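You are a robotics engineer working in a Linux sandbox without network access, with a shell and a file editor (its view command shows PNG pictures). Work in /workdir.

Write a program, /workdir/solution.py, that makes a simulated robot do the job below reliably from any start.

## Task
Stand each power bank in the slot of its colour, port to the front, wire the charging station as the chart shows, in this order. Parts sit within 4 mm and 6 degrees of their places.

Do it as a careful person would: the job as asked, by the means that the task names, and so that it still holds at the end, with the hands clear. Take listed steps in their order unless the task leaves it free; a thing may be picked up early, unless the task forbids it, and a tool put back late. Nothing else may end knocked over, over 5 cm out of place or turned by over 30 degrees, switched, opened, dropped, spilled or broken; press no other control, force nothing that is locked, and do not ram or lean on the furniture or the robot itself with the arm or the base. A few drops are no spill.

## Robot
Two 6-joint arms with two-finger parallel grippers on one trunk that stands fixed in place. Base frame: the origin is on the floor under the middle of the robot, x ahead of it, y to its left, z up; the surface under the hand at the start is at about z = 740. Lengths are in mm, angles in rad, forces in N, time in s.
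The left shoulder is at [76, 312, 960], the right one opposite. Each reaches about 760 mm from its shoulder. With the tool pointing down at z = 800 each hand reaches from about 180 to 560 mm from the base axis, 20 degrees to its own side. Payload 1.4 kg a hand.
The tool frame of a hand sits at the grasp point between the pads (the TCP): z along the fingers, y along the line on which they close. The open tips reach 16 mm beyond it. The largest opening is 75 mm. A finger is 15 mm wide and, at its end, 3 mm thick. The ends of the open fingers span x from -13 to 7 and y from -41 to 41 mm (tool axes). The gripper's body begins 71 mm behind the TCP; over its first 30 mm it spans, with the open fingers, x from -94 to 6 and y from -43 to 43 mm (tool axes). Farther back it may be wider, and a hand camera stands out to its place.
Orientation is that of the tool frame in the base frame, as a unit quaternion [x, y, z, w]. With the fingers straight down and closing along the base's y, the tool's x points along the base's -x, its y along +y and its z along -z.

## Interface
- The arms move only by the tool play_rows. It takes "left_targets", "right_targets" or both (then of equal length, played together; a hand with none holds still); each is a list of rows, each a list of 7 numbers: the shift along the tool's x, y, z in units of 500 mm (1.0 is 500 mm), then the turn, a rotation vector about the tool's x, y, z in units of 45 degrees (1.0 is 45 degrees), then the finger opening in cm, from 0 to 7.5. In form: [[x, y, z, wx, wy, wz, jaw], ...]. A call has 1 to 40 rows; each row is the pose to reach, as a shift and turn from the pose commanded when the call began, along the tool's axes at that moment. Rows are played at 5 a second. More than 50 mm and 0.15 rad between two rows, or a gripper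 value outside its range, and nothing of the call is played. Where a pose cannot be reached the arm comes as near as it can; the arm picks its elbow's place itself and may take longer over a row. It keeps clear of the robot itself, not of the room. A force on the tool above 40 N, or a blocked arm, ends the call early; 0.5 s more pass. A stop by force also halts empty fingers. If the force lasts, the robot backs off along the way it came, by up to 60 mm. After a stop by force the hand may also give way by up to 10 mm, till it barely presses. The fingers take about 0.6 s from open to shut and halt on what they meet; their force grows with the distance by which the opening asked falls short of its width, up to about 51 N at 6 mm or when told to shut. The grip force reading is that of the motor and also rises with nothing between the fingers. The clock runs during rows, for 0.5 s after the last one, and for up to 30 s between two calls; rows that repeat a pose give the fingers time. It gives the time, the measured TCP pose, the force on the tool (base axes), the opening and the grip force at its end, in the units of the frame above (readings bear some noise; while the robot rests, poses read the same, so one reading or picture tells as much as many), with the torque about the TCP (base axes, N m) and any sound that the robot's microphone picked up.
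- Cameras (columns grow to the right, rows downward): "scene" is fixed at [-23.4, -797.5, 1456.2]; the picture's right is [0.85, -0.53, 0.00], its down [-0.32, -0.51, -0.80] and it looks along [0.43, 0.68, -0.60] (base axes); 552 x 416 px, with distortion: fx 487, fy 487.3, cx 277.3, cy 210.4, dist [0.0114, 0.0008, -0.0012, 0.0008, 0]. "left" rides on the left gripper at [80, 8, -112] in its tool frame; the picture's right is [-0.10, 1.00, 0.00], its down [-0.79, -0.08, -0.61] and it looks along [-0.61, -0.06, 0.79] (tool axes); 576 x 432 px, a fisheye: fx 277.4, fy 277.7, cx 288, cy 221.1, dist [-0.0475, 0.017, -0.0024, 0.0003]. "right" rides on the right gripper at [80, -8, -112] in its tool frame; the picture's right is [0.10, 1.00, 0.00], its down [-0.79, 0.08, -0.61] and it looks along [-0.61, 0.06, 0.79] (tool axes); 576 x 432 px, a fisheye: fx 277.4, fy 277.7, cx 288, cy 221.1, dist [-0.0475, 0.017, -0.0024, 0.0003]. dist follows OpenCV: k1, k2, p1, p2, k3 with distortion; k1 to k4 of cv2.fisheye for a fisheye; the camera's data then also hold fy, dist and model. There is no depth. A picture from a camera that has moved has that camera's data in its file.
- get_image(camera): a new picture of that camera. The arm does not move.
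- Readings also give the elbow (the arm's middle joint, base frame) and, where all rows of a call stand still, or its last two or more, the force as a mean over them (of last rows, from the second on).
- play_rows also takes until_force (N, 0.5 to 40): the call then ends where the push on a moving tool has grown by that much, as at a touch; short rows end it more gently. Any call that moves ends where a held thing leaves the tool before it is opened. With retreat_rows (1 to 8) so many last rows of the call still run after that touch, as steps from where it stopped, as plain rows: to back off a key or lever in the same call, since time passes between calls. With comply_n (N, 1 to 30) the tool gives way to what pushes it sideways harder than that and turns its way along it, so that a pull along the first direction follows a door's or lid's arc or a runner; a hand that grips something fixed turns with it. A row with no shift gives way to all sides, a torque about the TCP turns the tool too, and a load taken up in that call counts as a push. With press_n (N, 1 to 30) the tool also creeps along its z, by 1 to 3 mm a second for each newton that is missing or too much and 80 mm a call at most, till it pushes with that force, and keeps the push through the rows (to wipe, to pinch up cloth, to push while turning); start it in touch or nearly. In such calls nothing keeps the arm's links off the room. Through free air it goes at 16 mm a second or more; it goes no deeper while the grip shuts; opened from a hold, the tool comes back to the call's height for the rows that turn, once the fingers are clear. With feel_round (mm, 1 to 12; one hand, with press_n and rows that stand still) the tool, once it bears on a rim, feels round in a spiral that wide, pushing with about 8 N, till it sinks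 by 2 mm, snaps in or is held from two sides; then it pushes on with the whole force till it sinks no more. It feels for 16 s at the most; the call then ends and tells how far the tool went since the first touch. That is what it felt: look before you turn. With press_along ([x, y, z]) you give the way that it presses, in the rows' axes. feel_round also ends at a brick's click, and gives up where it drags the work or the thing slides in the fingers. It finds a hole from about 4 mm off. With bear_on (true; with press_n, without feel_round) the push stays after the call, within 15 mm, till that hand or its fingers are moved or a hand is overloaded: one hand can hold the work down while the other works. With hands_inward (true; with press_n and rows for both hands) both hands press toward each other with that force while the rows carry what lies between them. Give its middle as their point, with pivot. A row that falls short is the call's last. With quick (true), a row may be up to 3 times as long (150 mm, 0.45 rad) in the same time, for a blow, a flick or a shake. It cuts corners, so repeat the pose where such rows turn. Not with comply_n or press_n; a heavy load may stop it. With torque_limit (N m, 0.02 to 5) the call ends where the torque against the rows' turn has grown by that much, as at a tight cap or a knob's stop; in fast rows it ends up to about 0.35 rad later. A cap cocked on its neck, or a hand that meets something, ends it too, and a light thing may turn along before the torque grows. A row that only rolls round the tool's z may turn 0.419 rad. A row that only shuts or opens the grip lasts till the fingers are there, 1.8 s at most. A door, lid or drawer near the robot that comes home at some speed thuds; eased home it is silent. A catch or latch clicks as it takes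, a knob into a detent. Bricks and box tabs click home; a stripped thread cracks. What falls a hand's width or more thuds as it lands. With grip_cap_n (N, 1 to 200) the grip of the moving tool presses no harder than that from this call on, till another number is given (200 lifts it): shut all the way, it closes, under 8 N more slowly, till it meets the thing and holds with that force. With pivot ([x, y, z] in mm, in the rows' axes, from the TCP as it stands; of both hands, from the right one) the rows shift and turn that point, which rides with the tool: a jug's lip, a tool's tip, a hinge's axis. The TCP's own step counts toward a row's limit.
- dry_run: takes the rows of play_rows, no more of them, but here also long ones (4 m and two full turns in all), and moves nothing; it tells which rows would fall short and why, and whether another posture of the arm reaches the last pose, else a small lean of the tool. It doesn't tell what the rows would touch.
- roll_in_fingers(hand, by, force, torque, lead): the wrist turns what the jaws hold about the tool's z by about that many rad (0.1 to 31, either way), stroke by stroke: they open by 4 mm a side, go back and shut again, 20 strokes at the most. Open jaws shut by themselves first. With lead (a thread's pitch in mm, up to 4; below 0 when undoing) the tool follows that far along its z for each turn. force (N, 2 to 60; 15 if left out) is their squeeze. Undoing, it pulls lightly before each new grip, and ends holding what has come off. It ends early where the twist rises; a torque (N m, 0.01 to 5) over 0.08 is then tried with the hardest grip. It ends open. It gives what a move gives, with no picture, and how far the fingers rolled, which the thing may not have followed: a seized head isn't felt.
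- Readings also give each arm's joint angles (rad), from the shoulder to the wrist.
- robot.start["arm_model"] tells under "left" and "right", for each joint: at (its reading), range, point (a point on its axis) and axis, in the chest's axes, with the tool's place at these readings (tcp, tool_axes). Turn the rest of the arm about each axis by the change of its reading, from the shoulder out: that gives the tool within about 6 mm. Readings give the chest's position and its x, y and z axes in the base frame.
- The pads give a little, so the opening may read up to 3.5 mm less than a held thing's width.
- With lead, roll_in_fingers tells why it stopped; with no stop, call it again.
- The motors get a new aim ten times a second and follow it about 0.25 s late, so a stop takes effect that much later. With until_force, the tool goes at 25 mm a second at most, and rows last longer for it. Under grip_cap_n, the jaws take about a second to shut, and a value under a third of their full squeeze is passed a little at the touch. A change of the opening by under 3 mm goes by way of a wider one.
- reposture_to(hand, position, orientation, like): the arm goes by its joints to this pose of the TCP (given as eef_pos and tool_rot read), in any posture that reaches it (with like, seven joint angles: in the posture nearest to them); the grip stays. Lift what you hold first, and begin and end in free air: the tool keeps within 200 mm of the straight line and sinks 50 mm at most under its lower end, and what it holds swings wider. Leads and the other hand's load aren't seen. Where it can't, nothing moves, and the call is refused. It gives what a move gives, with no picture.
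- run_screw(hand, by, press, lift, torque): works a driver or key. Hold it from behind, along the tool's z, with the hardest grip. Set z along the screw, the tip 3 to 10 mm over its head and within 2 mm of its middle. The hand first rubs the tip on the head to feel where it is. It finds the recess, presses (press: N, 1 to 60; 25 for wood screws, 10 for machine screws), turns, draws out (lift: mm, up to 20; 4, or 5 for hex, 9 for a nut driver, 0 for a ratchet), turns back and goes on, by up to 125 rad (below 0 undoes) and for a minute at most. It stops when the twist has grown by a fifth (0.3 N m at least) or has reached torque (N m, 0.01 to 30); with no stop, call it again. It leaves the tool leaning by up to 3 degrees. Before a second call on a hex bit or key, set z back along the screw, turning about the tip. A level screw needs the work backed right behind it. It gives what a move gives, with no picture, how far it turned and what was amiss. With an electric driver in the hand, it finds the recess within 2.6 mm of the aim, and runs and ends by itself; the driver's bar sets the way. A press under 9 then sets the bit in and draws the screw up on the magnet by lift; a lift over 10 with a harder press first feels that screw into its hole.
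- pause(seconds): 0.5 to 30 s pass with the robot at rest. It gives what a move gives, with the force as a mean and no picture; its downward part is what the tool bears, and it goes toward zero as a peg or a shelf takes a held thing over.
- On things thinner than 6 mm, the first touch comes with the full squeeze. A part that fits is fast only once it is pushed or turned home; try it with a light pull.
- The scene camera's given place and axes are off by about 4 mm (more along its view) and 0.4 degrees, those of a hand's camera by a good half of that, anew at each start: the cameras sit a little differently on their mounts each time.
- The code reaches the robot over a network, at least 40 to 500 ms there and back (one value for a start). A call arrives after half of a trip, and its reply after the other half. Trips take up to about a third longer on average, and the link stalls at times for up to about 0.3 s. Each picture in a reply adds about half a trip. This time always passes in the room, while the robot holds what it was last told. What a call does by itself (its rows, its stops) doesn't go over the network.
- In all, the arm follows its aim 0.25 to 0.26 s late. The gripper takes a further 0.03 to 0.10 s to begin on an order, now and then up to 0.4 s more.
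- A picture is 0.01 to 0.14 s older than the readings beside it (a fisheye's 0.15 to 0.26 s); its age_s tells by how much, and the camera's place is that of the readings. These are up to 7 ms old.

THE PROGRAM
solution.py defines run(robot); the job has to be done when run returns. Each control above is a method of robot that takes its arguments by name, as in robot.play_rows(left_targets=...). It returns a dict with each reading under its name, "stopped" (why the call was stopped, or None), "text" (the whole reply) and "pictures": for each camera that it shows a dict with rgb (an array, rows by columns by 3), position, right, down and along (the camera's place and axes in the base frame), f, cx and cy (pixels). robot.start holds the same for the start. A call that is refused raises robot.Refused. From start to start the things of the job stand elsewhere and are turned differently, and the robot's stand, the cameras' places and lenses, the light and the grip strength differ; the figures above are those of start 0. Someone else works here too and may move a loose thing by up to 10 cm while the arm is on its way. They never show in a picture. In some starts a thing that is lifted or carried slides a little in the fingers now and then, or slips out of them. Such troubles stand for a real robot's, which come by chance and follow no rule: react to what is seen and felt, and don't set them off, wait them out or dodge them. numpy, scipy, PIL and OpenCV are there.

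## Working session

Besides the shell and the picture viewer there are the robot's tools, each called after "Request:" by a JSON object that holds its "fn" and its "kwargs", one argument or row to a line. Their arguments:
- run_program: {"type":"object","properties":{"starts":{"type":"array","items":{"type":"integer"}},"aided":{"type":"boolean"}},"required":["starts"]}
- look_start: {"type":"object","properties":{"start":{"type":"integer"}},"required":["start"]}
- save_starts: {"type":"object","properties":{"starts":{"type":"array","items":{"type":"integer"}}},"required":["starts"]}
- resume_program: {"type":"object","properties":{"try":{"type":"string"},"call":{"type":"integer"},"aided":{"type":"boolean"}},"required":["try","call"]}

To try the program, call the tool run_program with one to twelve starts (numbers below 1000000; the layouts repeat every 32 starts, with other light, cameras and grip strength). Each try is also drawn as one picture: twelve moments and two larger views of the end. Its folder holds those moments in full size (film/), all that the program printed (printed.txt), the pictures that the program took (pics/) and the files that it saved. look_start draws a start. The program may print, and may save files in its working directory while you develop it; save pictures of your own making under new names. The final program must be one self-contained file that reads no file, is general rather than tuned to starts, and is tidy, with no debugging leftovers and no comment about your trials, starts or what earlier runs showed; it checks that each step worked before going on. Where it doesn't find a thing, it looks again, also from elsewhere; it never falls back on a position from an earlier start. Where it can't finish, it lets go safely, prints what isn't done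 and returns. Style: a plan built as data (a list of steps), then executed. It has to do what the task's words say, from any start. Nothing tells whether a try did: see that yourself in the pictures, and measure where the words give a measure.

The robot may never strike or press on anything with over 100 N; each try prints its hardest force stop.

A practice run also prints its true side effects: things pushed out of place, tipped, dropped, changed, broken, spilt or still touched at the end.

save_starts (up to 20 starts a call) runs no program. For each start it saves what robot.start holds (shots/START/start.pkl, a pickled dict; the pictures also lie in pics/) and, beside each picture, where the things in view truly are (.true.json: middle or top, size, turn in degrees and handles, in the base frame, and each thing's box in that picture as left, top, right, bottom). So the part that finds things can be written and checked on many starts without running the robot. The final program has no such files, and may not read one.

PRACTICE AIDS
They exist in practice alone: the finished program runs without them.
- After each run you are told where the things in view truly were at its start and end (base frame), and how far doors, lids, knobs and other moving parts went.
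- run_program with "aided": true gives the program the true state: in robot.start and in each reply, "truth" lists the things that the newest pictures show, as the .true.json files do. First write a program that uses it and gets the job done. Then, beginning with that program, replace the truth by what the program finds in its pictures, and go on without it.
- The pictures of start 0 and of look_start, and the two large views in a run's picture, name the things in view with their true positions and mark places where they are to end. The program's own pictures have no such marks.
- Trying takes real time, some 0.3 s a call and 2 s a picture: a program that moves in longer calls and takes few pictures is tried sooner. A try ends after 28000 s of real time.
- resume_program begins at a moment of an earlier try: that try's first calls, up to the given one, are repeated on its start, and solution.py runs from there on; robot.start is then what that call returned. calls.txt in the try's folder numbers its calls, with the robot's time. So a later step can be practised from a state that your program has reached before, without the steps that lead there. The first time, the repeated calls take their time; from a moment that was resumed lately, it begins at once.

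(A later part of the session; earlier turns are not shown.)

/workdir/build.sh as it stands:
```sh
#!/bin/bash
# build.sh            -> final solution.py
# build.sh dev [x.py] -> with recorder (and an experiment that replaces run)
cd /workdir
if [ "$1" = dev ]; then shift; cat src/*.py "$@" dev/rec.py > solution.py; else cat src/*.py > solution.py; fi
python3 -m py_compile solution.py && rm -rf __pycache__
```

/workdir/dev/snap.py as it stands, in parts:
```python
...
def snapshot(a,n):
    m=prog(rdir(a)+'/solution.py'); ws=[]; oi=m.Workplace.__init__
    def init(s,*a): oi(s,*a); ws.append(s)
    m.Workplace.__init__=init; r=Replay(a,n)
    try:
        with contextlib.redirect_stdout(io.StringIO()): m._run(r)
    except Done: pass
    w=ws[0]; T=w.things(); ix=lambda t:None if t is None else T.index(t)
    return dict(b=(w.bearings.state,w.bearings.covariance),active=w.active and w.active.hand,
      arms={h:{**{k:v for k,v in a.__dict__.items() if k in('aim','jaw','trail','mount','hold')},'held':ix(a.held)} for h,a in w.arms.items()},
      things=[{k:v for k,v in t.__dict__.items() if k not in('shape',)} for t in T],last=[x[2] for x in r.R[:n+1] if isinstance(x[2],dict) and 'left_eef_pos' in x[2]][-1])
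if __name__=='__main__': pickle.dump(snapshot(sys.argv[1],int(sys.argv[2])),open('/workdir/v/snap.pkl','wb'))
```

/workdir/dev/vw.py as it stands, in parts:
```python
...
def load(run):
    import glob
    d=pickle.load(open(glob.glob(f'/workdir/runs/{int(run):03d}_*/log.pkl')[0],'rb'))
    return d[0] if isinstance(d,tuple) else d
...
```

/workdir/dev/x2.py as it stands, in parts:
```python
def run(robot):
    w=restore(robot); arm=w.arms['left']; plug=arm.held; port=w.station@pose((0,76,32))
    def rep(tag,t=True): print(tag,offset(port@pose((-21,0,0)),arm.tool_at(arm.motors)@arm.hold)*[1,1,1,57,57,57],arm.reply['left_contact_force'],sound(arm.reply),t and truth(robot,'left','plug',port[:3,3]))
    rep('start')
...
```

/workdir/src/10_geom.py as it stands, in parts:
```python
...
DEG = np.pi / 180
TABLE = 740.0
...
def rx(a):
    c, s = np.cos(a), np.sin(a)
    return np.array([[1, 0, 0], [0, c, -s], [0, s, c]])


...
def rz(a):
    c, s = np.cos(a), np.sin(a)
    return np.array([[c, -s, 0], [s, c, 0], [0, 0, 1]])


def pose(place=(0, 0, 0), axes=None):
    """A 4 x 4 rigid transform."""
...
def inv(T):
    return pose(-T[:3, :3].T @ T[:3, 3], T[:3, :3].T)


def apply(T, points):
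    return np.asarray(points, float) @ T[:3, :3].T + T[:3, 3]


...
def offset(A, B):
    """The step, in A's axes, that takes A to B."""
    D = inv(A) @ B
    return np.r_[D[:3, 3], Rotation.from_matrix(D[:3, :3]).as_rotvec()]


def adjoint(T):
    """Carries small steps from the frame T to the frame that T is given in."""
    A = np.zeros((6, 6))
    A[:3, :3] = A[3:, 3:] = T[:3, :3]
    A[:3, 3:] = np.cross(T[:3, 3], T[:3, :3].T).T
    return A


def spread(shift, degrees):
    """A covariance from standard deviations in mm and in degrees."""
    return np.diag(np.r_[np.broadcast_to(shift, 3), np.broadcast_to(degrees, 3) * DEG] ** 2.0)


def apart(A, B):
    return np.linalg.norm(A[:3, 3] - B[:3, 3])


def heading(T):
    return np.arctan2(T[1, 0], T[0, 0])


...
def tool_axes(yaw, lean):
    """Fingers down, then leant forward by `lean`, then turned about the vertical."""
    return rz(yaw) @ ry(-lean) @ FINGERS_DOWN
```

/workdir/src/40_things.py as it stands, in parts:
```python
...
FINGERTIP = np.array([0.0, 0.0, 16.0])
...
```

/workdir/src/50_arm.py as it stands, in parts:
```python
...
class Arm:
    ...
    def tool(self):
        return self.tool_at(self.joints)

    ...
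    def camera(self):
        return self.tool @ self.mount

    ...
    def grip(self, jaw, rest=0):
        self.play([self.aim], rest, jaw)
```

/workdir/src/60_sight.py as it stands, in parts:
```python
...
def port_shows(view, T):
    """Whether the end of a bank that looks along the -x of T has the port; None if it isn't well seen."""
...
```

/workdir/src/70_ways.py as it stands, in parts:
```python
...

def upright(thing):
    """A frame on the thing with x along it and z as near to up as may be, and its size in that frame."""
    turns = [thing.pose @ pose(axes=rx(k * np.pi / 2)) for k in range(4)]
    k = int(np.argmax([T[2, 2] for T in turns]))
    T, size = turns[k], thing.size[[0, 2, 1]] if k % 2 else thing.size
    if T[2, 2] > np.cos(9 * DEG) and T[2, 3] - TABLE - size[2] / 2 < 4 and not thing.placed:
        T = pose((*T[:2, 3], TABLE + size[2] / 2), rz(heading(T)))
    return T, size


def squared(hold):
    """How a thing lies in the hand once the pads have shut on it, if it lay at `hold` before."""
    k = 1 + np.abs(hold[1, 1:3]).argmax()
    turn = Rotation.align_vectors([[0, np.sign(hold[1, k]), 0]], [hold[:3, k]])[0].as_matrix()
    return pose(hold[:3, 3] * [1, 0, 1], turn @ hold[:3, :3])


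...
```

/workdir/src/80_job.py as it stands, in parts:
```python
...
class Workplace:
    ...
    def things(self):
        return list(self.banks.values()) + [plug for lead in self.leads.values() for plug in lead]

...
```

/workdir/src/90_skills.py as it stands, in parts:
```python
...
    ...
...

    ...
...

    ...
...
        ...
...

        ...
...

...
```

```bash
        cost = abs(lean - 15) / 20 + (along / 15) ** 2 + (24 - gap) / 8
        grips.append(Grip(pose(tip - axes @ FINGERTIP, axes), size[1] + gap, cost))
    return sorted(grips, key=lambda grip: grip.cost)


EOF
cat > src/80_job.py <<'EOF'
# ---------------------------------------------------------------- looking and moving about

PARKED = {"left": np.array([25, -12, 95, 72, 0, 0]) * DEG, "right": np.array([-25, -12, 95, 72, 0, 0]) * DEG}
FIRST_VIEWS = [(30, 40, -15, 25, 350), (20, 150, -60, 25, 330), (20, 260, 0, 10, 320)]   # x, y, yaw, lean, range
SEARCH_SPOTS = np.r_[grid([-120], [-480, -300, -120, 60, 240, 420]), grid([50, 230], [-480, 420]),
                     [(230, 250), (150, -330), (150, 0)]]
CELL = 4.0


class Workplace:
    """The two arms, the station, and what is known of the loose things."""

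    def __init__(self, robot):
        self.robot, self.bearings = robot, Bearings()
        self.arms = {hand: Arm(robot, hand, self.bearings) for hand in SHOULDERS}
        self.banks = {ink: Thing("bank", ink) for ink in SLOTS}
        self.leads = {ink: [Thing("large", ink), Thing("small", ink)] for ink in LEAST_INK}
        self.leads["dark"] = [Thing("round", "dark"), Thing("round", "dark")]
        self.cells = np.stack(np.meshgrid(*[np.arange(*span, CELL) for span in TABLE_TOP.T], [0], indexing="ij"),
                              -1)[:, :, 0]
        self.bare = np.zeros(self.cells.shape[:2], bool)        # where the table was last seen empty
        self.station_known = False
        self.active = None

    @property
    def station(self):
        return self.bearings.station

    def things(self):
        return list(self.banks.values()) + [plug for lead in self.leads.values() for plug in lead]

    def partner(self, plug):
        return next(other for other in self.leads[plug.ink] if other is not plug)

    def standing(self, *ignored):
        """The things that stand in the way: banks, and plugs that are in their ports."""
        held = [arm.held for arm in self.arms.values()]
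        return [thing for thing in self.things() if thing.pose is not None and (thing.is_bank or thing.placed)
                and thing not in ignored and thing not in held]

    def room(self, *ignored):
        groups = [(np.eye(4), ROBOT_BODY)]
        if self.station_known:
            groups.append((self.station, np.r_[STATION.boxes, CHART, WALL]))
        return Room(groups + [(thing.pose, thing.shape.boxes[:3]) for thing in self.standing(*ignored)])

    def is_bare(self, points):
        cells = np.round((apply(inv(self.station), points)[:, :2] - TABLE_TOP[0]) / CELL).astype(int)
        return ((cells >= 0) & (cells < self.bare.shape)).all() and self.bare[cells[:, 0], cells[:, 1]].all()

    # ---- moving

    def balls(self, arm, opening=None):
        opening = max(arm.jaw, arm.opening) if opening is None else opening
        if arm.held is None:
            return hand_balls(opening)
        return np.r_[hand_balls(arm.opening), thing_balls(arm.held, arm.hold)]

    def use(self, arm):
        """Gets the other arm out of the way."""
        if self.active not in (None, arm):
            self.move(self.active, PARKED[self.active.hand], rest=0)
        self.active = arm

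    def move(self, arm, q, jaw=None, rest=3, height=0):
        """Takes the arm through free air to these joint angles, by the lowest clear way above `height`."""
        room, balls, start = self.room(), self.balls(arm, max(arm.jaw, jaw or 0)), arm.joints

        def gap(posture):
            T = arm.tool_at(posture)
            return min(room.clearance(T, balls), over_table(T, balls))

        def tip(posture):
            return apply(arm.tool_at(posture), FINGERTIP)

        ends = [(tip(end), gap(end) - 3) for end in (start, q)]

        def shortfall(posture):
            wanted = min(25, *[least + 0.12 * np.linalg.norm(tip(posture) - place) for place, least in ends])
            return wanted - gap(posture)

        def climb(posture, level):
            rise = TABLE + level - tip(posture)[2]
            return [posture] + [raised(arm, posture, part) for part in np.arange(rise, 5, -90)[::-1]]

        best, least = None, np.inf
        for level in [height] + [level for level in (70, 100, 140, 190, 260, 330) if level > height]:
            path = swing(climb(start, level) + climb(q, level)[::-1])
            worst = max(shortfall(posture) for posture in path)
            if worst < least:
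                best, least = path, worst
            if worst <= 0:
                break
        if least > 18:
            raise Trouble(f"no clear way for the {arm.hand} arm")
        arm.follow(best, rest, jaw)

    def go(self, arm, T, **options):
        q = arm.reach(T)
        self.use(arm)
        self.move(arm, q, **options)

    # ---- looking

    def look(self, arm):
        """Takes a picture, and takes fresh bearings from the station if it shows."""
        picture = Picture(self.robot.get_image(camera=arm.hand)["pictures"][arm.hand])
        if arm.mount is None:
            self.find_fingers(arm, picture)
        for part in hand_parts(arm.opening):
            picture.cover(apply(inv(arm.mount), part), 1)
        view = View(picture, arm.camera)
        if not self.station_known:
            station = spot_station(view)
            self.bearings.state[[0, 1, 3]] = *station[:2, 3], heading(station)
        self.sight_station(arm, view)
        view.camera = arm.camera
        points = apply(self.station, self.cells)
        pixels = view.pixels(points)
        seen = picture.shows(pixels) & (np.linalg.norm(points - view.camera[:3, 3], axis=-1) < 450)
        self.bare[seen] = picture.nearest(ndimage.binary_erosion(view.masks["bare"]), pixels[seen])
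        return view

    def find_fingers(self, arm, picture):
        """Finds how the camera really sits on the hand."""
        given, shape = inv(picture.camera) @ arm.read_pose, finger_shape(arm.opening)
        fit = fit_shape(picture, shape, best_swing(picture, shape, given, 12), spread(2.5, 0.3),
                        (6, 4, 3, 2, 2), given)
        if fit.share < 0.7:
            raise Trouble(f"the {arm.hand} fingers don't show well")
        arm.mount = inv(fit.pose)

    def sight_station(self, arm, view):
        hidden = np.zeros(view.picture.clear.shape, bool)
        for thing in self.standing():
            hidden |= view.outline_of(thing.pose, thing.shape.boxes, 2)
        if arm.held is not None:
            hidden |= view.outline_of(arm.tool @ arm.hold, arm.held.shape.boxes, 2)
        picture, before = view.picture.without(hidden), self.station
        expected, doubt = inv(arm.camera) @ before, self.bearings.doubt(arm)
        unsure = np.sqrt(np.trace(doubt[:3, :3])) > 6
        for rough in (True,) if unsure else (False, True):
            seen = best_swing(picture, STATION, expected, 35 if unsure else 15, (-4, -2, 0, 2, 4)) \
                if rough else expected
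            fit = fit_shape(picture, STATION, seen, 9 * doubt + spread(2, 0.5),
                            (10, 8, 6, 4, 3, 2, 2) if unsure else (6, 4, 2, 2), expected)
            if fit.share > 0.55 and fit.found > (90 if unsure else 40):
                self.bearings.correct(arm, fit)
                self.station_known = True
                for thing in self.things():
                    if thing.pose is not None:
                        thing.pose = self.station @ inv(before) @ thing.pose
                return True
        return False

    def survey(self):
        """Shows both cameras the station from several sides, and notes the things that they see."""
        for arm in self.arms.values():
            arm.take_aim(PARKED[arm.hand])
        for hand, side in (("right", -1), ("left", 1)):
            for x, y, yaw, lean, distance in FIRST_VIEWS:
                station = self.station if self.station_known else pose((480, 0, TABLE))
                try:
                    self.go(self.arms[hand], viewpoint(apply(station, (x, side * y, 0)), side * yaw * DEG,
                                                       lean * DEG, distance), jaw=WIDE_OPEN)
                    view = self.look(self.arms[hand])
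                except Trouble:
                    continue
                for things in [[bank] for bank in self.banks.values()] + list(self.leads.values()):
                    self.spot(view, things, farthest=480)
        if not self.station_known or any(arm.mount is None for arm in self.arms.values()):
            raise Trouble("the station wasn't found")

    def look_at(self, point, distance=230, turn=0, ignored=()):
        """Brings the nearer camera to where it sees this point well, and takes a picture."""
        room, balls = self.room(), hand_balls(WIDE_OPEN)
        blocking = self.room(*ignored)
        ways = sorted(grid([0, 60, 120], [10, 25, 40], [0, -30, 30, -60, 60]),
                      key=lambda way: way[0] / 3 + way[1] + abs(way[2] - turn))
        for arm in self.nearest_arms(point):
            bearing = np.arctan2(*(point - SHOULDERS[arm.hand])[1::-1]) / 2
            for farther, lean, yaw in ways:
                T = viewpoint(point, bearing + yaw * DEG, lean * DEG, distance + farther)
                ray = np.c_[np.linspace(point, apply(T, EYE), 16)[1:], np.zeros(15)]
                if arm.joints_for(T, 2 * DEG) is not None and over_table(T, balls) > 40 \
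                        and room.clearance(T, balls) > 20 and blocking.clearance(np.eye(4), ray) > 3:
                    self.go(arm, T, jaw=WIDE_OPEN)
                    return self.look(arm)
        return None

    def nearest_arms(self, point):
        return sorted(self.arms.values(), key=lambda arm: np.linalg.norm(point - SHOULDERS[arm.hand])
                      - 90 * (arm is self.active))

    def hidden(self, view, wanted):
        """The part of a picture that is off the table, or that the station or other things fill."""
        hidden = view.outline_of(self.station, np.r_[STATION.boxes, CHART], 2)
        for thing in self.standing(*wanted):
            hidden |= view.outline_of(thing.pose, thing.shape.boxes[:3], 2)
        return hidden

    def spot(self, view, things, farthest=np.inf):
        """Looks for a bank, or for the loose plugs of a lead, in a view. Returns those that it saw.

        With `farthest`, only a sighting that is nearer than that and than the last one counts.
        """
        hidden = self.hidden(view, things)
        if things[0].is_bank:
            sightings = [("bank", fit) for fit in [spot_bank(view, things[0], hidden)] if fit is not None]
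        else:
            sightings = spot_plugs(view, things[0].ink, hidden)
        seen = []
        for kind, fit in sightings:
            distance, place = apart(fit.pose, view.camera), apply(inv(self.station), fit.pose[:3, 3])
            alike = [thing for thing in things if thing.kind == kind and thing not in seen]
            if not alike or (np.abs(place[:2] - TABLE_TOP.mean(0)) > np.ptp(TABLE_TOP, axis=0) / 2 + 10).any():
                continue
            thing = min(alike, key=lambda one: 25 if one.pose is None else apart(one.pose, fit.pose))
            if distance < farthest and (farthest == np.inf or thing.pose is None or distance < thing.range):
                thing.pose, thing.range = self.facing(view, thing, fit.pose), distance
                seen.append(thing)
        return seen

    def facing(self, view, thing, T):
        """Turns a bank's pose round if its port is at the other end."""
        if not thing.is_bank:
            return T
        ahead = self.station if thing.pose is None else thing.pose
        both = sorted([T, T @ HALF_TURN], key=lambda one: -one[:3, 0] @ ahead[:3, 0])
        for one in both:
            port = port_shows(view, one)
            if port is not None:
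                return one if port else one @ HALF_TURN
        return both[0]

    def find(self, things, turn=0):
        """Looks closely at a bank, or at a lead's loose plugs; searches the table if they aren't there."""
        known = [thing.pose[:3, 3] for thing in things if thing.pose is not None]
        near = [thing.pose[:3, 3] - 90 * self.station[:3, 0] for thing in self.leads[things[0].ink]
                if thing.placed and not things[0].is_bank]
        origin = (known + near + [self.last_places.get(things[0].ink, self.station[:3, 3])])[0]
        spots = sorted(apply(self.station, np.c_[SEARCH_SPOTS, np.zeros(len(SEARCH_SPOTS))]),
                       key=lambda spot: np.linalg.norm(spot - origin))
        looks = [(place, 230, turn) for place in known[:1]] + [(place, 300, turn) for place in known[:1] + near]
        looks = [(place, distance, yaw + 40 * (i == 1)) for i, (place, distance, yaw) in enumerate(looks)]
        looks += [(spot, 300, yaw) for yaw in (turn, -50) for spot in spots]
        for place, distance, yaw in looks:
            view = self.look_at(place, distance, yaw, things)
            seen = [] if view is None else self.spot(view, things)
            if seen and seen[0].range > 330:
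                view = self.look_at(seen[0].pose[:3, 3], 230, turn, things)
                seen = seen if view is None else self.spot(view, things)
            if seen:
                return seen
        raise Trouble(f"the {things[0]} wasn't found")


EOF
sed -i 's/        self.station_known = False/        self.last_places = {}\n        self.station_known = False/' src/80_job.py
sed -i 's/^    placed: bool = False/    range: float = np.inf       # from how far it was seen\n    placed: bool = False/' src/40_things.py
cat > src/90_skills.py <<'EOF'
# ---------------------------------------------------------------- handling the things

HOVER = 45.0
PLUG_PLAY = {"large": (1.0, 0.85), "small": (1.0, 0.8), "round": (0.65, 0.65)}      # in the port: across, up


class Worker(Workplace):
    """Takes things up, sets them down, stands banks in their slots and pushes plugs into ports."""

    def __init__(self, robot):
        super().__init__(robot)
        self.ports = {}                 # the plug in each port

    # ---- where things belong

    def slot(self, bank):
        return self.station @ pose((BANK[0] / 2 + 0.3, SLOTS[bank.ink], SLOT_FLOOR + BANK[2] / 2))

    def mouth(self, port):
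        """A frame in the mouth of a port, with x pointing into it."""
        if port in HUB_PORTS or port in OTHER_PORTS:
            y = HUB_PORTS[port][1] if port in HUB_PORTS else OTHER_PORTS[port]
            return self.station @ pose((0, y, PORT_HEIGHT))
        return self.banks[port.split()[0]].pose @ pose(BANK_PORT)

    def seat(self, plug, port):
        return self.mouth(port) @ pose((-plug.size[0] / 2, 0, 0))

    def can_place(self, arm, thing, hold, home):
        """The tool's pose with the thing at `home` (a plug: either way up), if the hand can be there."""
        for T in (home, home @ pose(axes=rx(np.pi)))[:1 if thing.is_bank else 2]:
            tool = T @ inv(hold)
            start = lifted(tool, 45) if thing.is_bank else shifted(tool, -45 * T[:3, 0])
            lean = np.arctan2(tool[:3, 2] @ home[:3, 0], -tool[2, 2]) / DEG
            if abs(tool[2, 1]) < 0.1 and (-20 < lean < 45 if thing.is_bank else 24 < lean < 47) \
                    and all(arm.joints_for(one, 2 * DEG) is not None for one in (tool, start)):
                return tool
        return None

    # ---- taking up

    def choose_grip(self, thing, home, T=None, placing=False):
        """The best (cost, arm, grip) for a thing; those that can take it straight home come first."""
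        frame, size = upright(thing) if T is None else (T, thing.size)
        room, best = self.room(thing), (np.inf, None, None)
        in_frame = inv(frame) @ thing.pose if T is None else np.eye(4)
        for rank, arm in enumerate(self.nearest_arms((frame[:3, 3] + home[:3, 3]) / 2)):
            for grip in (bank_grips if thing.is_bank else plug_grips)(size):
                cost = grip.cost + 0.5 * rank
                if cost >= best[0]:
                    break
                tool = frame @ grip.tool
                if arm.joints_for(tool, 1.5 * DEG) is None:
                    continue
                if self.can_place(arm, thing, squared(inv(grip.tool) @ in_frame), home) is None:
                    cost += np.inf if placing else 6
                if cost >= best[0] or arm.joints_for(self.hover(tool)) is None:
                    continue
                balls = hand_balls(grip.opening)
                gap = min(room.clearance(tool, balls), room.clearance(self.hover(tool), balls))
                cost += max(0, 8 - gap) / 2
                if gap > 2 and over_table(tool, balls[balls[:, 3] > 0]) > 8 and cost < best[0]:
                    best = cost, arm, grip
        return best

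    @staticmethod
    def hover(tool):
        return shifted(tool, HOVER * unit(UP - tool[:3, 2]))

    def take(self, thing, home):
        """Picks up a thing that has just been seen. Returns the arm that holds it."""
        for _ in range(4):
            _, arm, grip = self.choose_grip(thing, home)
            if arm is None:
                raise Trouble(f"no way to grip the {thing}")
            before = upright(thing)[0]
            self.go(arm, self.hover(before @ grip.tool), jaw=grip.opening)
            if not self.see_again(self.look(arm), thing):
                raise Trouble(f"the {thing} is gone")
            frame = upright(thing)[0]
            change = offset(before, frame)
            if np.linalg.norm(change[:3]) < 10 and np.linalg.norm(change[3:]) < 12 * DEG \
                    and arm.joints_for(frame @ grip.tool) is not None:
                break
        else:
            raise Trouble(f"the {thing} doesn't keep its place")
        self.close_on(arm, thing, frame @ grip.tool, grip.opening)
        return arm

    def see_again(self, view, thing):
        """Finds a thing anew from close by."""
        frame = upright(thing)[0]
        T = frame if thing.size[1] == upright(thing)[1][1] else frame @ pose(axes=rx(np.pi / 2))
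        doubt = spread((5, 5, 1), (1, 1, 5)) if thing.is_bank else spread((4, 4, 1), (2, 3, 5))
        fit = view.fit(thing.shape, T, doubt, (10, 7, 4, 2, 2) if thing.is_bank else (7, 5, 3, 2, 2))
        if fit.share > 0.7 and fit.found > 12:
            thing.pose = self.facing(view, thing, fit.pose)
            return True
        return thing in self.spot(view, [thing])

    def close_on(self, arm, thing, tool, opening):
        """Goes down round a thing, shuts the fingers, and lifts it a little."""
        way = unit(tool[:3, 3] - self.hover(tool)[:3, 3])
        size = upright(thing)[1]
        spare = (opening - size[1]) / 2
        goal = tool
        for _ in range(3):
            arm.stroke(goal, way, 30, 0 if thing.is_bank else 2.5)
            miss = apply(inv(upright(thing)[0]), apply(arm.tool, FINGERTIP)) \
                - apply(inv(upright(thing)[0]), apply(tool, FINGERTIP))
            if abs(miss[0]) < (8 if thing.is_bank else 4) and abs(miss[1]) < spare - 1 and miss[2] < 3.5:
                break
        else:
            arm.slide(self.hover(tool), free=False)
            raise Trouble(f"the fingers don't get round the {thing}")
        arm.grip(0, 1)
        hold = squared(inv(arm.tool) @ thing.pose)
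        if not -3.5 < arm.opening - size[1] < 1.5:
            arm.grip(opening, 1)
            arm.slide(self.hover(tool), free=False)
            raise Trouble(f"the fingers didn't shut on the {thing}")
        arm.held, arm.hold, thing.placed = thing, hold, False
        arm.slide(lifted(arm.tool, 12) if thing.is_bank else self.hover(tool), 8, free=False, rest=0)

    def see_held(self, arm, view):
        """Measures how the thing lies in the fingers."""
        thing = arm.held
        if arm.opening < thing.size.min() - 4:
            raise Trouble(f"the {thing} slipped out")
        across = np.abs(arm.hold[1, :3]).round()
        for slack in (1, 3):
            doubt = spread(np.where(across, 0.3, slack * np.array([3, 1, 1])), np.where(across, 3 * slack, 0.4))
            fit = view.fit(thing.shape, arm.tool @ arm.hold, doubt, (4 * slack, 3, 2, 2))
            if fit.share > 0.65 and fit.found > 7:
                arm.hold = inv(arm.tool) @ fit.pose
                return True
        return False

    # ---- setting down

    def resting_place(self, arm, home):
        """The tool's pose for setting the held thing down where it can be gripped better."""
        thing, room, balls = arm.held, self.room(), self.balls(arm)
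        anchor = None if thing.is_bank or not self.partner(thing).placed else self.partner(thing).pose
        ideal = apply(inv(self.station), home[:3, 3]) * [0, 1, 0] + [-90, 0, 0]
        if anchor is not None:
            ideal[1] = (2 * ideal[1] + apply(inv(self.station), anchor[:3, 3])[1]) / 3
        half = thing.size / 2 + ((10, 14, 0) if thing.is_bank else (10, 10, 0))
        footprint = grid(np.arange(-half[0], half[0] + 1, 4), np.arange(-half[1], half[1] + 1, 4), [0])
        flat = abs(arm.hold[1, 1]) > 0.7
        hold = arm.hold if thing.is_bank or arm.hold[2, 2] < 0 or not flat else arm.hold @ pose(axes=rx(np.pi))
        places = grid(np.arange(-170, -49, 20), np.arange(-420, 481, 30), np.arange(-120, 121, 10))
        costs = np.linalg.norm(places[:, :2] - ideal[:2], axis=1) / 4 + np.abs(places[:, 2])
        fallback = None
        for x, y, yaw in places[np.argsort(costs)]:
            T = self.station @ pose((x, y, thing.size[2] / 2), rz(yaw * DEG))
            if anchor is not None and apart(T @ pose((-40, 0, 0)), anchor @ pose((-40, 0, 0))) > 0.7 * CABLE:
                continue
            tool = T @ inv(hold)
            if not flat:
                tools = [lifted(T, 12) @ pose(axes=rx(roll * DEG)) @ inv(hold) for roll in (-40, 40, -140, 140)]
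                tool = min(tools, key=lambda one: one[2, 2])
            tool = lifted(tool, max(0.0, -over_table(tool, balls)))
            if arm.joints_for(tool, 2 * DEG) is None or arm.joints_for(self.hover(tool)) is None \
                    or room.clearance(tool, balls) < 12:
                continue
            fallback = tool if fallback is None and not thing.is_bank else fallback
            if self.is_bare(apply(T, footprint)):
                return tool
        if fallback is None:
            raise Trouble(f"no room to set the {thing} down")
        return fallback

    def carry(self, arm, tool):
        """Takes the held thing to a pose; a lead with a loose end goes high, so that this hangs free."""
        thing = arm.held
        loose = not thing.is_bank and not self.partner(thing).placed
        self.go(arm, tool, height=330 if loose and apart(tool, arm.tool) > 170 else 0)

    def set_down(self, arm, tool):
        thing = arm.held
        self.carry(arm, lifted(tool, 12 if thing.is_bank else 25))
        arm.slide(lifted(tool, -2), 4, free=False)
        self.release(arm, self.hover(tool))

    def release(self, arm, away):
        """Lets go where the hand is, and withdraws."""
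        thing = arm.held
        thing.pose = arm.tool @ arm.hold
        arm.play([arm.joints], 1)
        arm.held = None
        arm.grip(arm.opening + 13, 1)
        arm.slide(away, 7, free=False, rest=3)

    def fetch(self, things, homes):
        """Gets one of these things into a hand, held so that it can go home. Returns the arm."""
        for turn in range(5):
            seen = self.find(things, (0, 30, -30)[turn % 3])
            thing = min(seen, key=lambda one: self.choose_grip(one, homes(one))[0] + things.index(one))
            arm = self.take(thing, homes(thing))
            if self.can_place(arm, thing, arm.hold, homes(thing)) is not None:
                return arm
            self.set_down(arm, self.resting_place(arm, homes(thing)))
        raise Trouble(f"no good grip on the {things[0]}")

    # ---- banks

    def stand(self, ink):
        """Stands the bank of this colour in its slot."""
        bank = self.banks[ink]
        arm = self.fetch([bank], self.slot)
        self.carry(arm, self.slot(bank) @ pose((-4, 0, 40)) @ inv(arm.hold))
        self.see_held(arm, self.look(arm))

        def place():
            return apply(inv(self.slot(bank)), apply(arm.tool, arm.hold[:3, 3]))

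        for across in (0, 0, 1.5, -1.5, 0, 3, -3, 1, -1):
            arm.stroke(self.slot(bank) @ pose((-4, across, 23)) @ inv(arm.hold), -UP, 16, 13)
            if place()[2] < 17:
                break
        else:
            raise Trouble(f"the {bank} doesn't go into its slot")
        for back in (3, 5, 7):
            arm.slide(self.slot(bank) @ pose((back, 0, 10)) @ inv(arm.hold), 3, free=False, rest=0)
            arm.slide(self.slot(bank) @ pose((back - 2, 0, -4)) @ inv(arm.hold), 3, free=False)
            if place()[2] < 3:
                break
        self.release(arm, lifted(arm.tool, 45))
        if not self.see_standing(self.look(arm), bank):
            raise Trouble(f"the {bank} doesn't stand right")

    def see_standing(self, view, bank):
        """Checks that a bank is in its slot with the port to the front, and measures where exactly."""
        picture = view.picture.without(view.outline_of(self.station, SLOT_WALLS[bank.ink], 0))
        fit = View.fit_in(picture, view.camera, bank_shape(bank.ink, True), self.slot(bank),
                          spread((1.5, 1.2, 1.5), (1, 1, 1)))
        miss = offset(self.slot(bank), fit.pose)
        bank.placed = fit.share > 0.55 and np.abs(miss[:3]).max() < 3.5 and np.abs(miss[3:]).max() < 4 * DEG \
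            and port_shows(view, fit.pose) is not False
        if bank.placed:
            bank.pose = self.slot(bank) @ pose((miss[0], miss[1], 0), rz(miss[5]))
        return bank.placed

    # ---- leads

    def connect(self, ink, ports):
        """Plugs in one more end of a lead. `ports` has a port for each of its plugs."""
        lead = self.leads[ink]

        def port_for(plug):
            free = [port for port in ports if port not in self.ports]
            return free[0] if plug.kind == "round" else ports[lead.index(plug)]

        arm = self.fetch([plug for plug in lead if not plug.placed], lambda plug: self.seat(plug, port_for(plug)))
        plug = arm.held
        port = port_for(plug)
        self.push_in(arm, port)
        self.release(arm, shifted(lifted(arm.tool, 32), -16 * self.station[:3, 0]))
        self.ports[port] = plug
        if not self.see_seated(self.look(arm), port):
            raise Trouble(f"the {plug} isn't home")

    def push_in(self, arm, port):
        """Feels for the port with light touches, and pushes the held plug home."""
        plug = arm.held
        tip = PLUGS[plug.kind][1][0]

        def tool_at(depth, across=0.0, up=0.0):
            tool = self.can_place(arm, plug, arm.hold, self.seat(plug, port))
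            if tool is None:
                raise Trouble(f"the {plug} has turned in the fingers")
            return shifted(tool, self.mouth(port)[:3, :3] @ [depth - tip, across, up])

        def place():
            return apply(inv(self.mouth(port)), apply(arm.tool @ arm.hold, [plug.size[0] / 2 + tip, 0, 0]))

        self.carry(arm, lifted(tool_at(-40), 10))
        arm.slide(tool_at(-22), 6, rest=3)
        spots = grid(np.arange(-4, 4.1, 0.25), np.arange(-5, 5.1, 0.25))
        nearness = np.exp(-0.5 * ((spots[:, None] - spots) ** 2).sum(2) / 0.9 ** 2)
        for _ in range(3):
            view = self.look(arm)
            if port.endswith("bank"):
                self.see_standing(view, self.banks[port.split()[0]])
            self.see_held(arm, view)
            chance = (1 + ((spots / [0.8, 1.2]) ** 2).sum(1) / 4) ** -3.0
            drift = np.zeros(2)
            for _ in range(8):
                aim = spots[(nearness @ chance).argmax()]
                way = self.mouth(port)[:3, 0]
                arm.stroke(tool_at(0, *(aim - drift)), way, 18, 6)
                depth, *touch = place()
                if self.drive_home(arm, port, depth, place):
                    return
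                drift += 0.3 * (touch - aim)
                chance *= 1 - 0.85 * np.exp(-(((spots - touch) / PLUG_PLAY[plug.kind]) ** 2).sum(1) ** 2)
            arm.slide(tool_at(-22), 5, rest=3, free=False)
        raise Trouble(f"the {plug} doesn't find its port")

    def drive_home(self, arm, port, depth, place):
        mouth = self.mouth(port)
        if "snap" in str(arm.reply.get("heard")):
            return True
        for force in (20, 26):
            if depth < -9:
                return False
            if arm.shove(force * mouth[:3, 0], mouth[:3, 3]):
                return True
            if place()[0] < 2.5:
                return False
        return False

    def see_seated(self, view, port):
        """Checks that the plug is fully home in this port."""
        plug = self.ports[port]
        seat = self.seat(plug, port)
        fit = view.fit(plug_shape(plug.kind, plug.ink), seat, spread((3, 0.7, 0.5), (1, 1, 1)), (5, 3, 2, 2))
        plug.placed = fit.share > 0.5 and offset(seat, fit.pose)[0] > -2.5
        plug.pose = seat
        if not plug.placed:
            del self.ports[port]
        return plug.placed

    # ---- after trouble

    def recover(self):
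        """Leaves the hands empty and clear of the table."""
        for arm in self.arms.values():
            thing = arm.held
            if thing is not None and arm.opening > thing.size.min() - 4:
                arm.slide(shifted(lifted(arm.tool, 35 * thing.is_bank), -25 * self.station[:3, 0] * (not thing.is_bank)), free=False)
                self.set_down(arm, self.resting_place(arm, arm.tool))
            elif thing is not None:
                thing.pose = arm.tool @ arm.hold
                thing.pose[2, 3] = TABLE + thing.size[2] / 2
                arm.held = None


EOF
cat > src/99_plan.py <<'EOF'
# ---------------------------------------------------------------- the job

@dataclass
class Step:
    """Stand a bank in its slot, or, given ports, plug a lead into them (the large plug's port first)."""
    ink: str
    ports: tuple = ()

    def things(self, worker):
        return worker.leads[self.ink] if self.ports else [worker.banks[self.ink]]

    def is_done(self, worker):
        return all(thing.placed for thing in self.things(worker))

    def advance(self, worker):
        if self.ports:
            worker.connect(self.ink, self.ports)
        else:
            worker.stand(self.ink)


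PLAN = [Step("blue"), Step("red"), Step("green"),
        Step("dark", ("hub IN", "supply")),
        Step("yellow", ("hub DOCK", "dock")),
        Step("blue", ("hub 3", "blue bank")),
        Step("green", ("hub 2", "green bank")),
        Step("red", ("hub 1", "red bank"))]
TRIES = 3


def carry_out(worker, step):
    failures = 0
    while not step.is_done(worker) and failures < TRIES:
        try:
            step.advance(worker)
        except Trouble as trouble:
            print(f"Trying again: {trouble}.")
            failures += 1
            worker.recover()


def run(robot):
    worker = Worker(robot)
    worker.survey()
    for step in PLAN:
        carry_out(worker, step)
    for arm in worker.arms.values():
        worker.move(arm, PARKED[arm.hand])
    for thing in worker.things():
        if not thing.placed:
            print(f"Not done: the {thing} is not in its place.")
EOF
python3 - <<'EOF'
def sub(f,a,b):
    s=open(f).read(); assert s.count(a)==1,(f,a,s.count(a)); open(f,'w').write(s.replace(a,b))
import os; os.chdir('/workdir')
sub('src/90_skills.py','''        picture = view.picture.without(view.outline_of(self.station, SLOT_WALLS[bank.ink], 0))
        fit = View.fit_in(picture, view.camera, bank_shape(bank.ink, True), self.slot(bank),
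                          spread((1.5, 1.2, 1.5), (1, 1, 1)))
''','''        fit = view.fit(slotted_bank_shape(bank.ink), self.slot(bank), spread((1.5, 1.2, 1.5), (1, 1, 1)))
''')
sub('src/40_things.py','''def bank_shape(ink, port=False):
    """The origin is the bank's middle; the port looks along -x."""
    shape = Shape(4).box(*np.outer(BANK, [-0.5, 0.5]), ink, 3)
    return shape.mark(BANK_PORT, 10.3, 4.2, "dark", pitch=1.5) if port else shape
''','''def bank_shape(ink):
    """The origin is the bank's middle; the port looks along -x."""
    return Shape(4).box(*np.outer(BANK, [-0.5, 0.5]), ink, 3)


def slotted_bank_shape(ink):
    """What shows of a bank in its slot: the port, and the part above the slot's walls."""
    shape = bank_shape(ink).mark(BANK_PORT, 10.3, 4.2, "dark", pitch=1.5, weight=2)
    return shape.box((-57, 52), (-16, 16), (-28, -4), ink, weight=0, hides=False)
''')
s=open('src/40_things.py').read()
s=s.replace('''    return shape.box((-57, 52), (-16, 16), (-28, -4), ink, weight=0, hides=False)
''','''    shape.samples = shape.samples[(shape.samples[:, 2] > -3) | (shape.samples[:, 12] < 0)]
    return shape
''')
open('src/40_things.py','w').write(s)
EOF
sed -i 's/^import copy$/import copy\nimport functools/' src/00_head.py; sed -i '/import functools/d' src/00_head.py
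./build.sh; python3 - <<'EOF'
import sys,time; sys.path.insert(0,'/workdir/dev')
from replay import *
m=prog('/workdir/solution.py'); np.set_printoptions(precision=1,suppress=True)
for h in m.PARKED:
    p,a,T=m.chain(h,m.PARKED[h]); print(p,T[:3,3],m.apply(T,m.EYE))
t=time.time(); m.plug_grips(np.array([26,16,9.])); print(time.time()-t)
EOF
```

```text
[[  60.   300.   960. ]
 [  78.1  308.5  960. ]
 [  28.4  285.3 1218.2]
 [ 242.1  384.9 1307.6]
 [ 270.5  398.2 1240.6]
 [ 270.5  398.2 1240.6]] [ 298.   411.  1071.3] [ 189.4  360.4 1139. ]
[[  60.  -300.   960. ]
 [  78.1 -308.5  960. ]
 [  28.4 -285.3 1218.2]
 [ 242.1 -384.9 1307.6]
 [ 270.5 -398.2 1240.6]
 [ 270.5 -398.2 1240.6]] [ 298.  -411.  1071.3] [ 189.4 -360.4 1139. ]
0.024546384811401367
```

```bash
cd /workdir; python3 - <<'EOF'
def sub(f,a,b):
    s=open(f).read(); assert s.count(a)==1,(f,a,s.count(a)); open(f,'w').write(s.replace(a,b))
sub('src/70_ways.py','''def upright(thing):
    """A frame on the thing with x along it and z as near to up as may be, and its size in that frame."""
    turns = [thing.pose @ pose(axes=rx(k * np.pi / 2)) for k in range(4)]
    k = int(np.argmax([T[2, 2] for T in turns]))
    T, size = turns[k], thing.size[[0, 2, 1]] if k % 2 else thing.size
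    if T[2, 2] > np.cos(9 * DEG) and T[2, 3] - TABLE - size[2] / 2 < 4 and not thing.placed:
        T = pose((*T[:2, 3], TABLE + size[2] / 2), rz(heading(T)))
    return T, size
''','''def upright(thing, T=None):
    """A frame on the thing with x along it and z as near to up as may be, and its size in that frame."""
    turns = [(thing.pose if T is None else T) @ pose(axes=rx(k * np.pi / 2)) for k in range(4)]
    k = int(np.argmax([one[2, 2] for one in turns]))
    return turns[k], thing.size[[0, 2, 1]] if k % 2 else thing.size


def levelled(thing, T, eye):
    """A pose seen from `eye`, moved along the line of sight to rest on the table if it nearly does."""
    frame, size = upright(thing, T)
    above, ray = frame[2, 3] - TABLE - size[2] / 2, frame[:3, 3] - eye
    if frame[2, 2] < np.cos(9 * DEG) or above > 4:
        return T
    return pose(frame[:3, 3] - ray * above / ray[2], rz(heading(frame))) @ inv(frame) @ T
''')
sub('src/80_job.py','''        """Turns a bank's pose round if its port is at the other end."""
        if not thing.is_bank:''','''        """Levels a fitted pose, and turns a bank's round if the port is at its other end."""
        T = levelled(thing, T, view.camera[:3, 3])
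        if not thing.is_bank:''')
sub('src/90_skills.py','''        frame = upright(thing)[0]
        T = frame if thing.size[1] == upright(thing)[1][1] else frame @ pose(axes=rx(np.pi / 2))
        doubt = spread((5, 5, 1), (1, 1, 5)) if thing.is_bank else spread((4, 4, 1), (2, 3, 5))
        fit = view.fit(thing.shape, T, doubt, (10, 7, 4, 2, 2) if thing.is_bank else (7, 5, 3, 2, 2))
''','''        into = adjoint(inv(thing.pose) @ upright(thing)[0])
        doubt = spread((5, 5, 1), (1, 1, 5)) if thing.is_bank else spread((4, 4, 1), (2, 3, 5))
        fit = view.fit(thing.shape, thing.pose, into @ doubt @ into.T, (10, 7, 4, 2, 2)[not thing.is_bank:])
''')
sub('src/90_skills.py','''    def choose_grip(self, thing, home, T=None, placing=False):''','''    def choose_grip(self, thing, home):''')
sub('src/90_skills.py','''        frame, size = upright(thing) if T is None else (T, thing.size)
''','''        frame, size = upright(thing)
''')
sub('src/90_skills.py','''        in_frame = inv(frame) @ thing.pose if T is None else np.eye(4)
''','')
sub('src/90_skills.py','''squared(inv(grip.tool) @ in_frame), home) is None:
                    cost += np.inf if placing else 6''','''squared(inv(tool) @ thing.pose), home) is None:
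                    cost += 6''')
EOF
cat > dev/rec.py <<'EOF'


# ======== DEV recorder
import pickle as _pk, time as _tm, traceback as _tb, os as _os
np.set_printoptions(precision=2,suppress=True,linewidth=200)
_S={'n':0,'t':0,'log':None,'truth':None}
def log(*a):
    if _S['log']: print(f"{_S['n']:4d} {_S['t']:5.0f}",*a,file=_S['log'],flush=True)
class _Rec:
    def __init__(s,robot):
        s._r=robot; s.start=robot.start; s.Refused=robot.Refused; s.n=0; s.f=open('rec.pkl','wb'); s._w(('start',{},robot.start))
    def _w(s,x):
        n,k,r=x
        if isinstance(r,dict) and r.get('pictures'):
            r=dict(r); r['pictures']={c:{**p,'rgb':cv2.imencode('.png',np.asarray(p['rgb']))[1]} for c,p in r['pictures'].items()}
        _pk.dump((n,k,r),s.f); s.f.flush()
    def __getattr__(s,name):
        def call(**k):
            s.n+=1; _S['n']=s.n
            try: r=getattr(s._r,name)(**k)
            except s.Refused as e:
                s._w((name,k,'refused: '+str(e))); log('REFUSED',name,e); raise
            s._w((name,k,r)); _note(name,r)
            return r
        return call
def _note(name,r):
    _S['t']=r.get('time',_S['t'])
    if name=='get_image': _S['truth']=r.get('truth')
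    if r.get('stopped'): log('STOPPED',r['stopped'])
    if r.get('heard'): log('HEARD',r['heard'])
    if name!='dry_run':
        for l in r.get('text','').split('\n'):
            if 'short' in l: log('SHORT',l[:250])
def show(T): return 'None' if T is None else f'{T[:3,3].round(1)} h{heading(T)/DEG:.1f} p{-np.arcsin(np.clip(T[2,0],-1,1))/DEG:.1f} r{np.arctan2(T[2,1],T[2,2])/DEG:.1f}'
def showtool(T): return f'{apply(T,FINGERTIP).round(1)} yaw{np.arctan2(-T[0,1],T[1,1])/DEG:.0f} lean{np.arctan2(-T[2,0],-T[2,2])*-1/DEG:.0f} roll{np.arcsin(T[2,1])/DEG:.0f}'
def tru(t):
    T=[x for x in _S['truth'] or [] if ('bank' if t.is_bank else 'plug') in x['name']]
    if not T or t.pose is None: return ''
    x=min(T,key=lambda x:np.linalg.norm(x['centre']-t.pose[:3,3])); return f"| true {x['name'][:5]} {x['centre']} h{(x['yaw']+270)%360-180:.0f} tilt{x['tilt']} z{x['foot_top_z']}"
def _wrap(cls,name,before=None,after=None):
    f=getattr(cls,name,None)
    if f is None: return
    def g(s,*a,**k):
        try:
            if before: before(s,*a,**k)
        except Exception as e: log('LOGERR',name,repr(e))
        try: r=f(s,*a,**k)
        except Trouble as e:
            if not getattr(e,'said',0): log('TROUBLE in',name,':',e); e.said=1
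            raise
        try:
            if after: after(s,r,*a,**k)
        except Exception as e: log('LOGERR',name,repr(e))
        return r
    setattr(cls,name,g)
_D=np.array([1,1,1,1/DEG,1/DEG,1/DEG])
def _fit(s,r,*a,**k): _S['fit']=r
def _lf(): return f"fit {_S['fit'].share:.2f}/{_S['fit'].found:.0f}"
_wrap(View,'fit',after=_fit)
_wrap(Worker,'survey',after=lambda s,r:[log('station',show(s.station))]+[log('  ',t,show(t.pose),round(t.range) if t.pose is not None else '') for t in s.things()])
_wrap(Worker,'sight_station',after=lambda s,r,arm,v:_S.update(st=r))
_wrap(Worker,'stand',lambda s,ink:log('=== stand',ink)); _wrap(Worker,'connect',lambda s,ink,p:log('=== connect',ink))
_wrap(Worker,'look_at',after=lambda s,r,p,*a,**k:log('look_at',p.round(),a[:2],s.active.hand if r else 'NO VIEW','st',_S.get('st')))
_wrap(Worker,'find',after=lambda s,r,*a,**k:[log('found',t,show(t.pose),round(t.range),tru(t)) for t in r])
_wrap(Worker,'choose_grip',after=lambda s,r,t,*a:r[1] is None and log('no grip',t))
_wrap(Worker,'see_again',after=lambda s,r,v,t:log('see_again',r,show(t.pose),_lf(),'st',_S.get('st'),tru(t)))
_wrap(Worker,'close_on',lambda s,arm,t,tool,*a:log('close_on',arm.hand,t,showtool(tool),'open',round(a[0]))or _S.update(goal=tool),lambda s,r,arm,t,*a:log('holding',arm.opening,'hold',show(inv(pose(FINGERTIP,tool_axes(0,0)))@arm.hold)))
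_wrap(Arm,'stroke',after=lambda s,r,goal,way,*a:log('  stroke miss',apply(s.tool,FINGERTIP)-apply(goal,FINGERTIP),'F',s.reply[s.hand+'_contact_force']))
_wrap(Worker,'see_held',lambda s,arm,v:_S.update(hold=arm.hold),lambda s,r,arm,v:log('see_held',r,_lf(),'change',offset(_S['hold'],arm.hold)*_D,'open',arm.opening,'st',_S.get('st')))
_wrap(Worker,'set_down',lambda s,arm,tool:log('set_down',arm.held,show(tool@arm.hold),showtool(tool)))
_wrap(Worker,'carry',lambda s,arm,tool:log('carry',round(apart(tool,arm.tool))))
_wrap(Worker,'release',lambda s,arm,*a:log('release',arm.held,show(inv(s.station)@arm.tool@arm.hold)))
_wrap(Worker,'see_standing',after=lambda s,r,v,b:log('see_standing',b,r,_lf(),offset(s.slot(b),_S['fit'].pose)*_D,port_shows(v,_S['fit'].pose),'st',_S.get('st'),tru(b)))
_wrap(Worker,'see_seated',lambda s,v,port:_S.update(plug=s.ports[port]),lambda s,r,v,port:log('see_seated',port,r,_lf(),offset(s.seat(_S['plug'],port),_S['fit'].pose)*_D,'st',_S.get('st'),tru(_S['plug'])))
_wrap(Worker,'drive_home',lambda s,arm,port,d,place:log('  TOUCH',arm.held.kind,port,place()),lambda s,r,arm,port,d,place:log('  AFTER',r,place()))
for _n in('take','fetch','push_in','move','resting_place'): _wrap(Worker,_n)
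_wrap(Worker,'recover',lambda s:log('recover'))
_run=run
def run(robot):
    t=_tm.process_time(); _S['log']=open('log.txt','w')
    try: _run(_Rec(robot))
    except Exception: print(_tb.format_exc()[-700:]); log(_tb.format_exc())
    log('cpu',round(_tm.process_time()-t))
def restore(robot,cls=None):
    d=_pk.load(open('/workdir/v/snap.pkl','rb')); robot.start={**d['last'],**robot.start}; w=Worker(robot); T=w.things()
    w.bearings.state,w.bearings.covariance=d['b']; w.station_known=True; w.active=w.arms.get(d['active']); w.bare=d['bare']; w.ports={p:T[i] for p,i in d['ports'].items()}
    for t,x in zip(T,d['things']): t.__dict__.update(x)
    for h,x in d['arms'].items(): w.arms[h].__dict__.update(x); w.arms[h].held=None if x['held'] is None else T[x['held']]
    return w
def sound(r): return [l for l in r['text'].split('\n') if not l.startswith(('left_','right_','chest','time','left joints','right joints'))]
EOF
sed -i "s/active=w.active and w.active.hand,/active=w.active and w.active.hand,bare=w.bare,ports={p:ix(t) for p,t in w.ports.items()},/" dev/snap.py
cat > dev/x4.py <<'EOF'
PLAN=PLAN[:3]+PLAN[-1:]
TRIES=2
EOF
./build.sh dev dev/x4.py
cat > dev/fake.py <<'EOF'
# offline smoke test: replays the first picture(s) only; checks syntax/paths of survey
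EOF
```

```text
(no output)
```

Request:
{"fn": "run_program", "kwargs": {
  "starts": [0,13],
  "aided": true
}}

```text
start 0: the program ran to its end; ended at 901 s after 347 calls; force stops 0; side effects: none; picture: runs/015_start0/film.png
truly, at the start (base frame, mm): power bank middle [499.0, 347.0, 768.0], turned -74.0 degrees; power bank middle [460.0, 429.0, 768.0], turned 89.0 degrees; power bank middle [503.0, 289.0, 768.0], turned -94.0 degrees; red lead middle [358.0, 272.0, 742.0]; large plug middle [298.0, 192.0, 744.0], turned 155.0 degrees; small plug middle [334.0, 176.0, 744.0], turned 155.0 degrees; green lead middle [248.0, -351.0, 742.0]; large plug middle [303.0, -268.0, 744.0], turned -22.0 degrees; small plug middle [266.0, -254.0, 744.0], turned -22.0 degrees; blue lead middle [591.0, 350.0, 742.0]; large plug middle [610.0, 252.0, 744.0], turned -157.0 degrees; yellow lead middle [488.0, -461.0, 742.0]; large plug middle [516.0, -366.0, 744.0], turned -5.0 degrees; small plug middle [476.0, -364.0, 744.0], turned -5.0 degrees; black lead middle [606.0, -523.0, 742.0]; round plug middle [586.0, -426.0, 745.0], turned 23.0 degrees
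truly, at the end (base frame, mm): power bank middle [511.0, 208.0, 778.0], turned -90.0 degrees; power bank middle [510.0, 161.0, 774.0], turned -90.0 degrees; power bank middle [511.0, 112.0, 778.0], turned -90.0 degrees; red lead middle [325.0, 101.0, 748.0]; large plug middle [440.0, 64.0, 744.0], turned -34.0 degrees; small plug middle [369.0, 169.0, 748.0], turned -99.0 degrees; green lead middle [248.0, -351.0, 742.0]; large plug middle [303.0, -268.0, 744.0], turned -22.0 degrees; small plug middle [266.0, -254.0, 744.0], turned -22.0 degrees; blue lead middle [591.0, 350.0, 742.0]; large plug middle [610.0, 252.0, 744.0], turned -157.0 degrees; small plug middle [647.0, 269.0, 744.0], turned -157.0 degrees; yellow lead middle [488.0, -461.0, 742.0]; large plug middle [516.0, -366.0, 744.0], turned -5.0 degrees; small plug middle [476.0, -364.0, 744.0], turned -5.0 degrees; black lead middle [606.0, -523.0, 742.0]
Trying again: the blue bank doesn't stand right.
Trying again: the blue bank wasn't found.
Trying again: the red bank doesn't stand right.
Trying again: the red bank wasn't found.
Trying again: the red small plug doesn't find its port.
Trying again: the red small plug is gone.
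Not done: the red bank is not in its place.
Not done: the blue bank is not in its place.
Not done: the red small plug is not in its place.
Not done: the green large plug is not in its place.
Not done: the green small plug is not in its place.
Not done: the blue large plug is not in its place.
Not done: the blue small plug is not in its place.
Not done: the yellow large plug is not in its place.
Not done: the yellow small plug is not in its place.
Not done: the black round plug is not in its place.
Not done: the black round plug is not in its place.

start 13: the program ran to its end; ended at 247 s after 121 calls; force stops 0; side effects: none; picture: runs/015_start13/film.png
truly, at the start (base frame, mm): power bank middle [531.0, 464.0, 768.0], turned -78.0 degrees; power bank middle [574.0, 592.0, 768.0], turned -139.0 degrees; power bank middle [404.0, 249.0, 768.0], turned 88.0 degrees; red lead middle [371.0, 427.0, 742.0]; large plug middle [375.0, 327.0, 744.0], turned -166.0 degrees; small plug middle [414.0, 338.0, 744.0], turned -166.0 degrees; green lead middle [391.0, -322.0, 742.0]; large plug middle [468.0, -259.0, 744.0], turned -39.0 degrees; small plug middle [436.0, -234.0, 744.0], turned -39.0 degrees; blue lead middle [707.0, 474.0, 742.0]; large plug middle [704.0, 375.0, 744.0], turned -170.0 degrees; small plug middle [743.0, 383.0, 744.0], turned -170.0 degrees; yellow lead middle [542.0, -374.0, 742.0]; large plug middle [565.0, -278.0, 744.0], turned -2.0 degrees; small plug middle [525.0, -277.0, 744.0], turned -2.0 degrees; black lead middle [764.0, -362.0, 742.0]
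truly, at the end (base frame, mm): power bank middle [560.0, 308.0, 774.0], turned -90.0 degrees; power bank middle [574.0, 592.0, 768.0], turned -139.0 degrees; power bank middle [561.0, 212.0, 774.0], turned -90.0 degrees; red lead middle [444.0, 234.0, 770.0]; large plug middle [497.0, 136.0, 772.0], turned -90.0 degrees; small plug middle [496.0, 308.0, 774.0], turned -90.0 degrees; green lead middle [391.0, -322.0, 742.0]; large plug middle [468.0, -259.0, 744.0], turned -39.0 degrees; small plug middle [436.0, -234.0, 744.0], turned -39.0 degrees; blue lead middle [707.0, 474.0, 742.0]; large plug middle [704.0, 375.0, 744.0], turned -170.0 degrees; small plug middle [743.0, 383.0, 744.0], turned -170.0 degrees; yellow lead middle [542.0, -374.0, 742.0]; large plug middle [565.0, -278.0, 744.0], turned -2.0 degrees; small plug middle [525.0, -277.0, 744.0], turned -2.0 degrees; black lead middle [764.0, -362.0, 742.0]
Trying again: the fingers don't get round the red bank.
Trying again: no way to grip the green bank.
Trying again: no way to grip the green bank.
Not done: the green bank is not in its place.
Not done: the green large plug is not in its place.
Not done: the green small plug is not in its place.
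Not done: the blue large plug is not in its place.
Not done: the blue small plug is not in its place.
Not done: the yellow large plug is not in its place.
Not done: the yellow small plug is not in its place.
Not done: the black round plug is not in its place.
Not done: the black round plug is not in its place.
```

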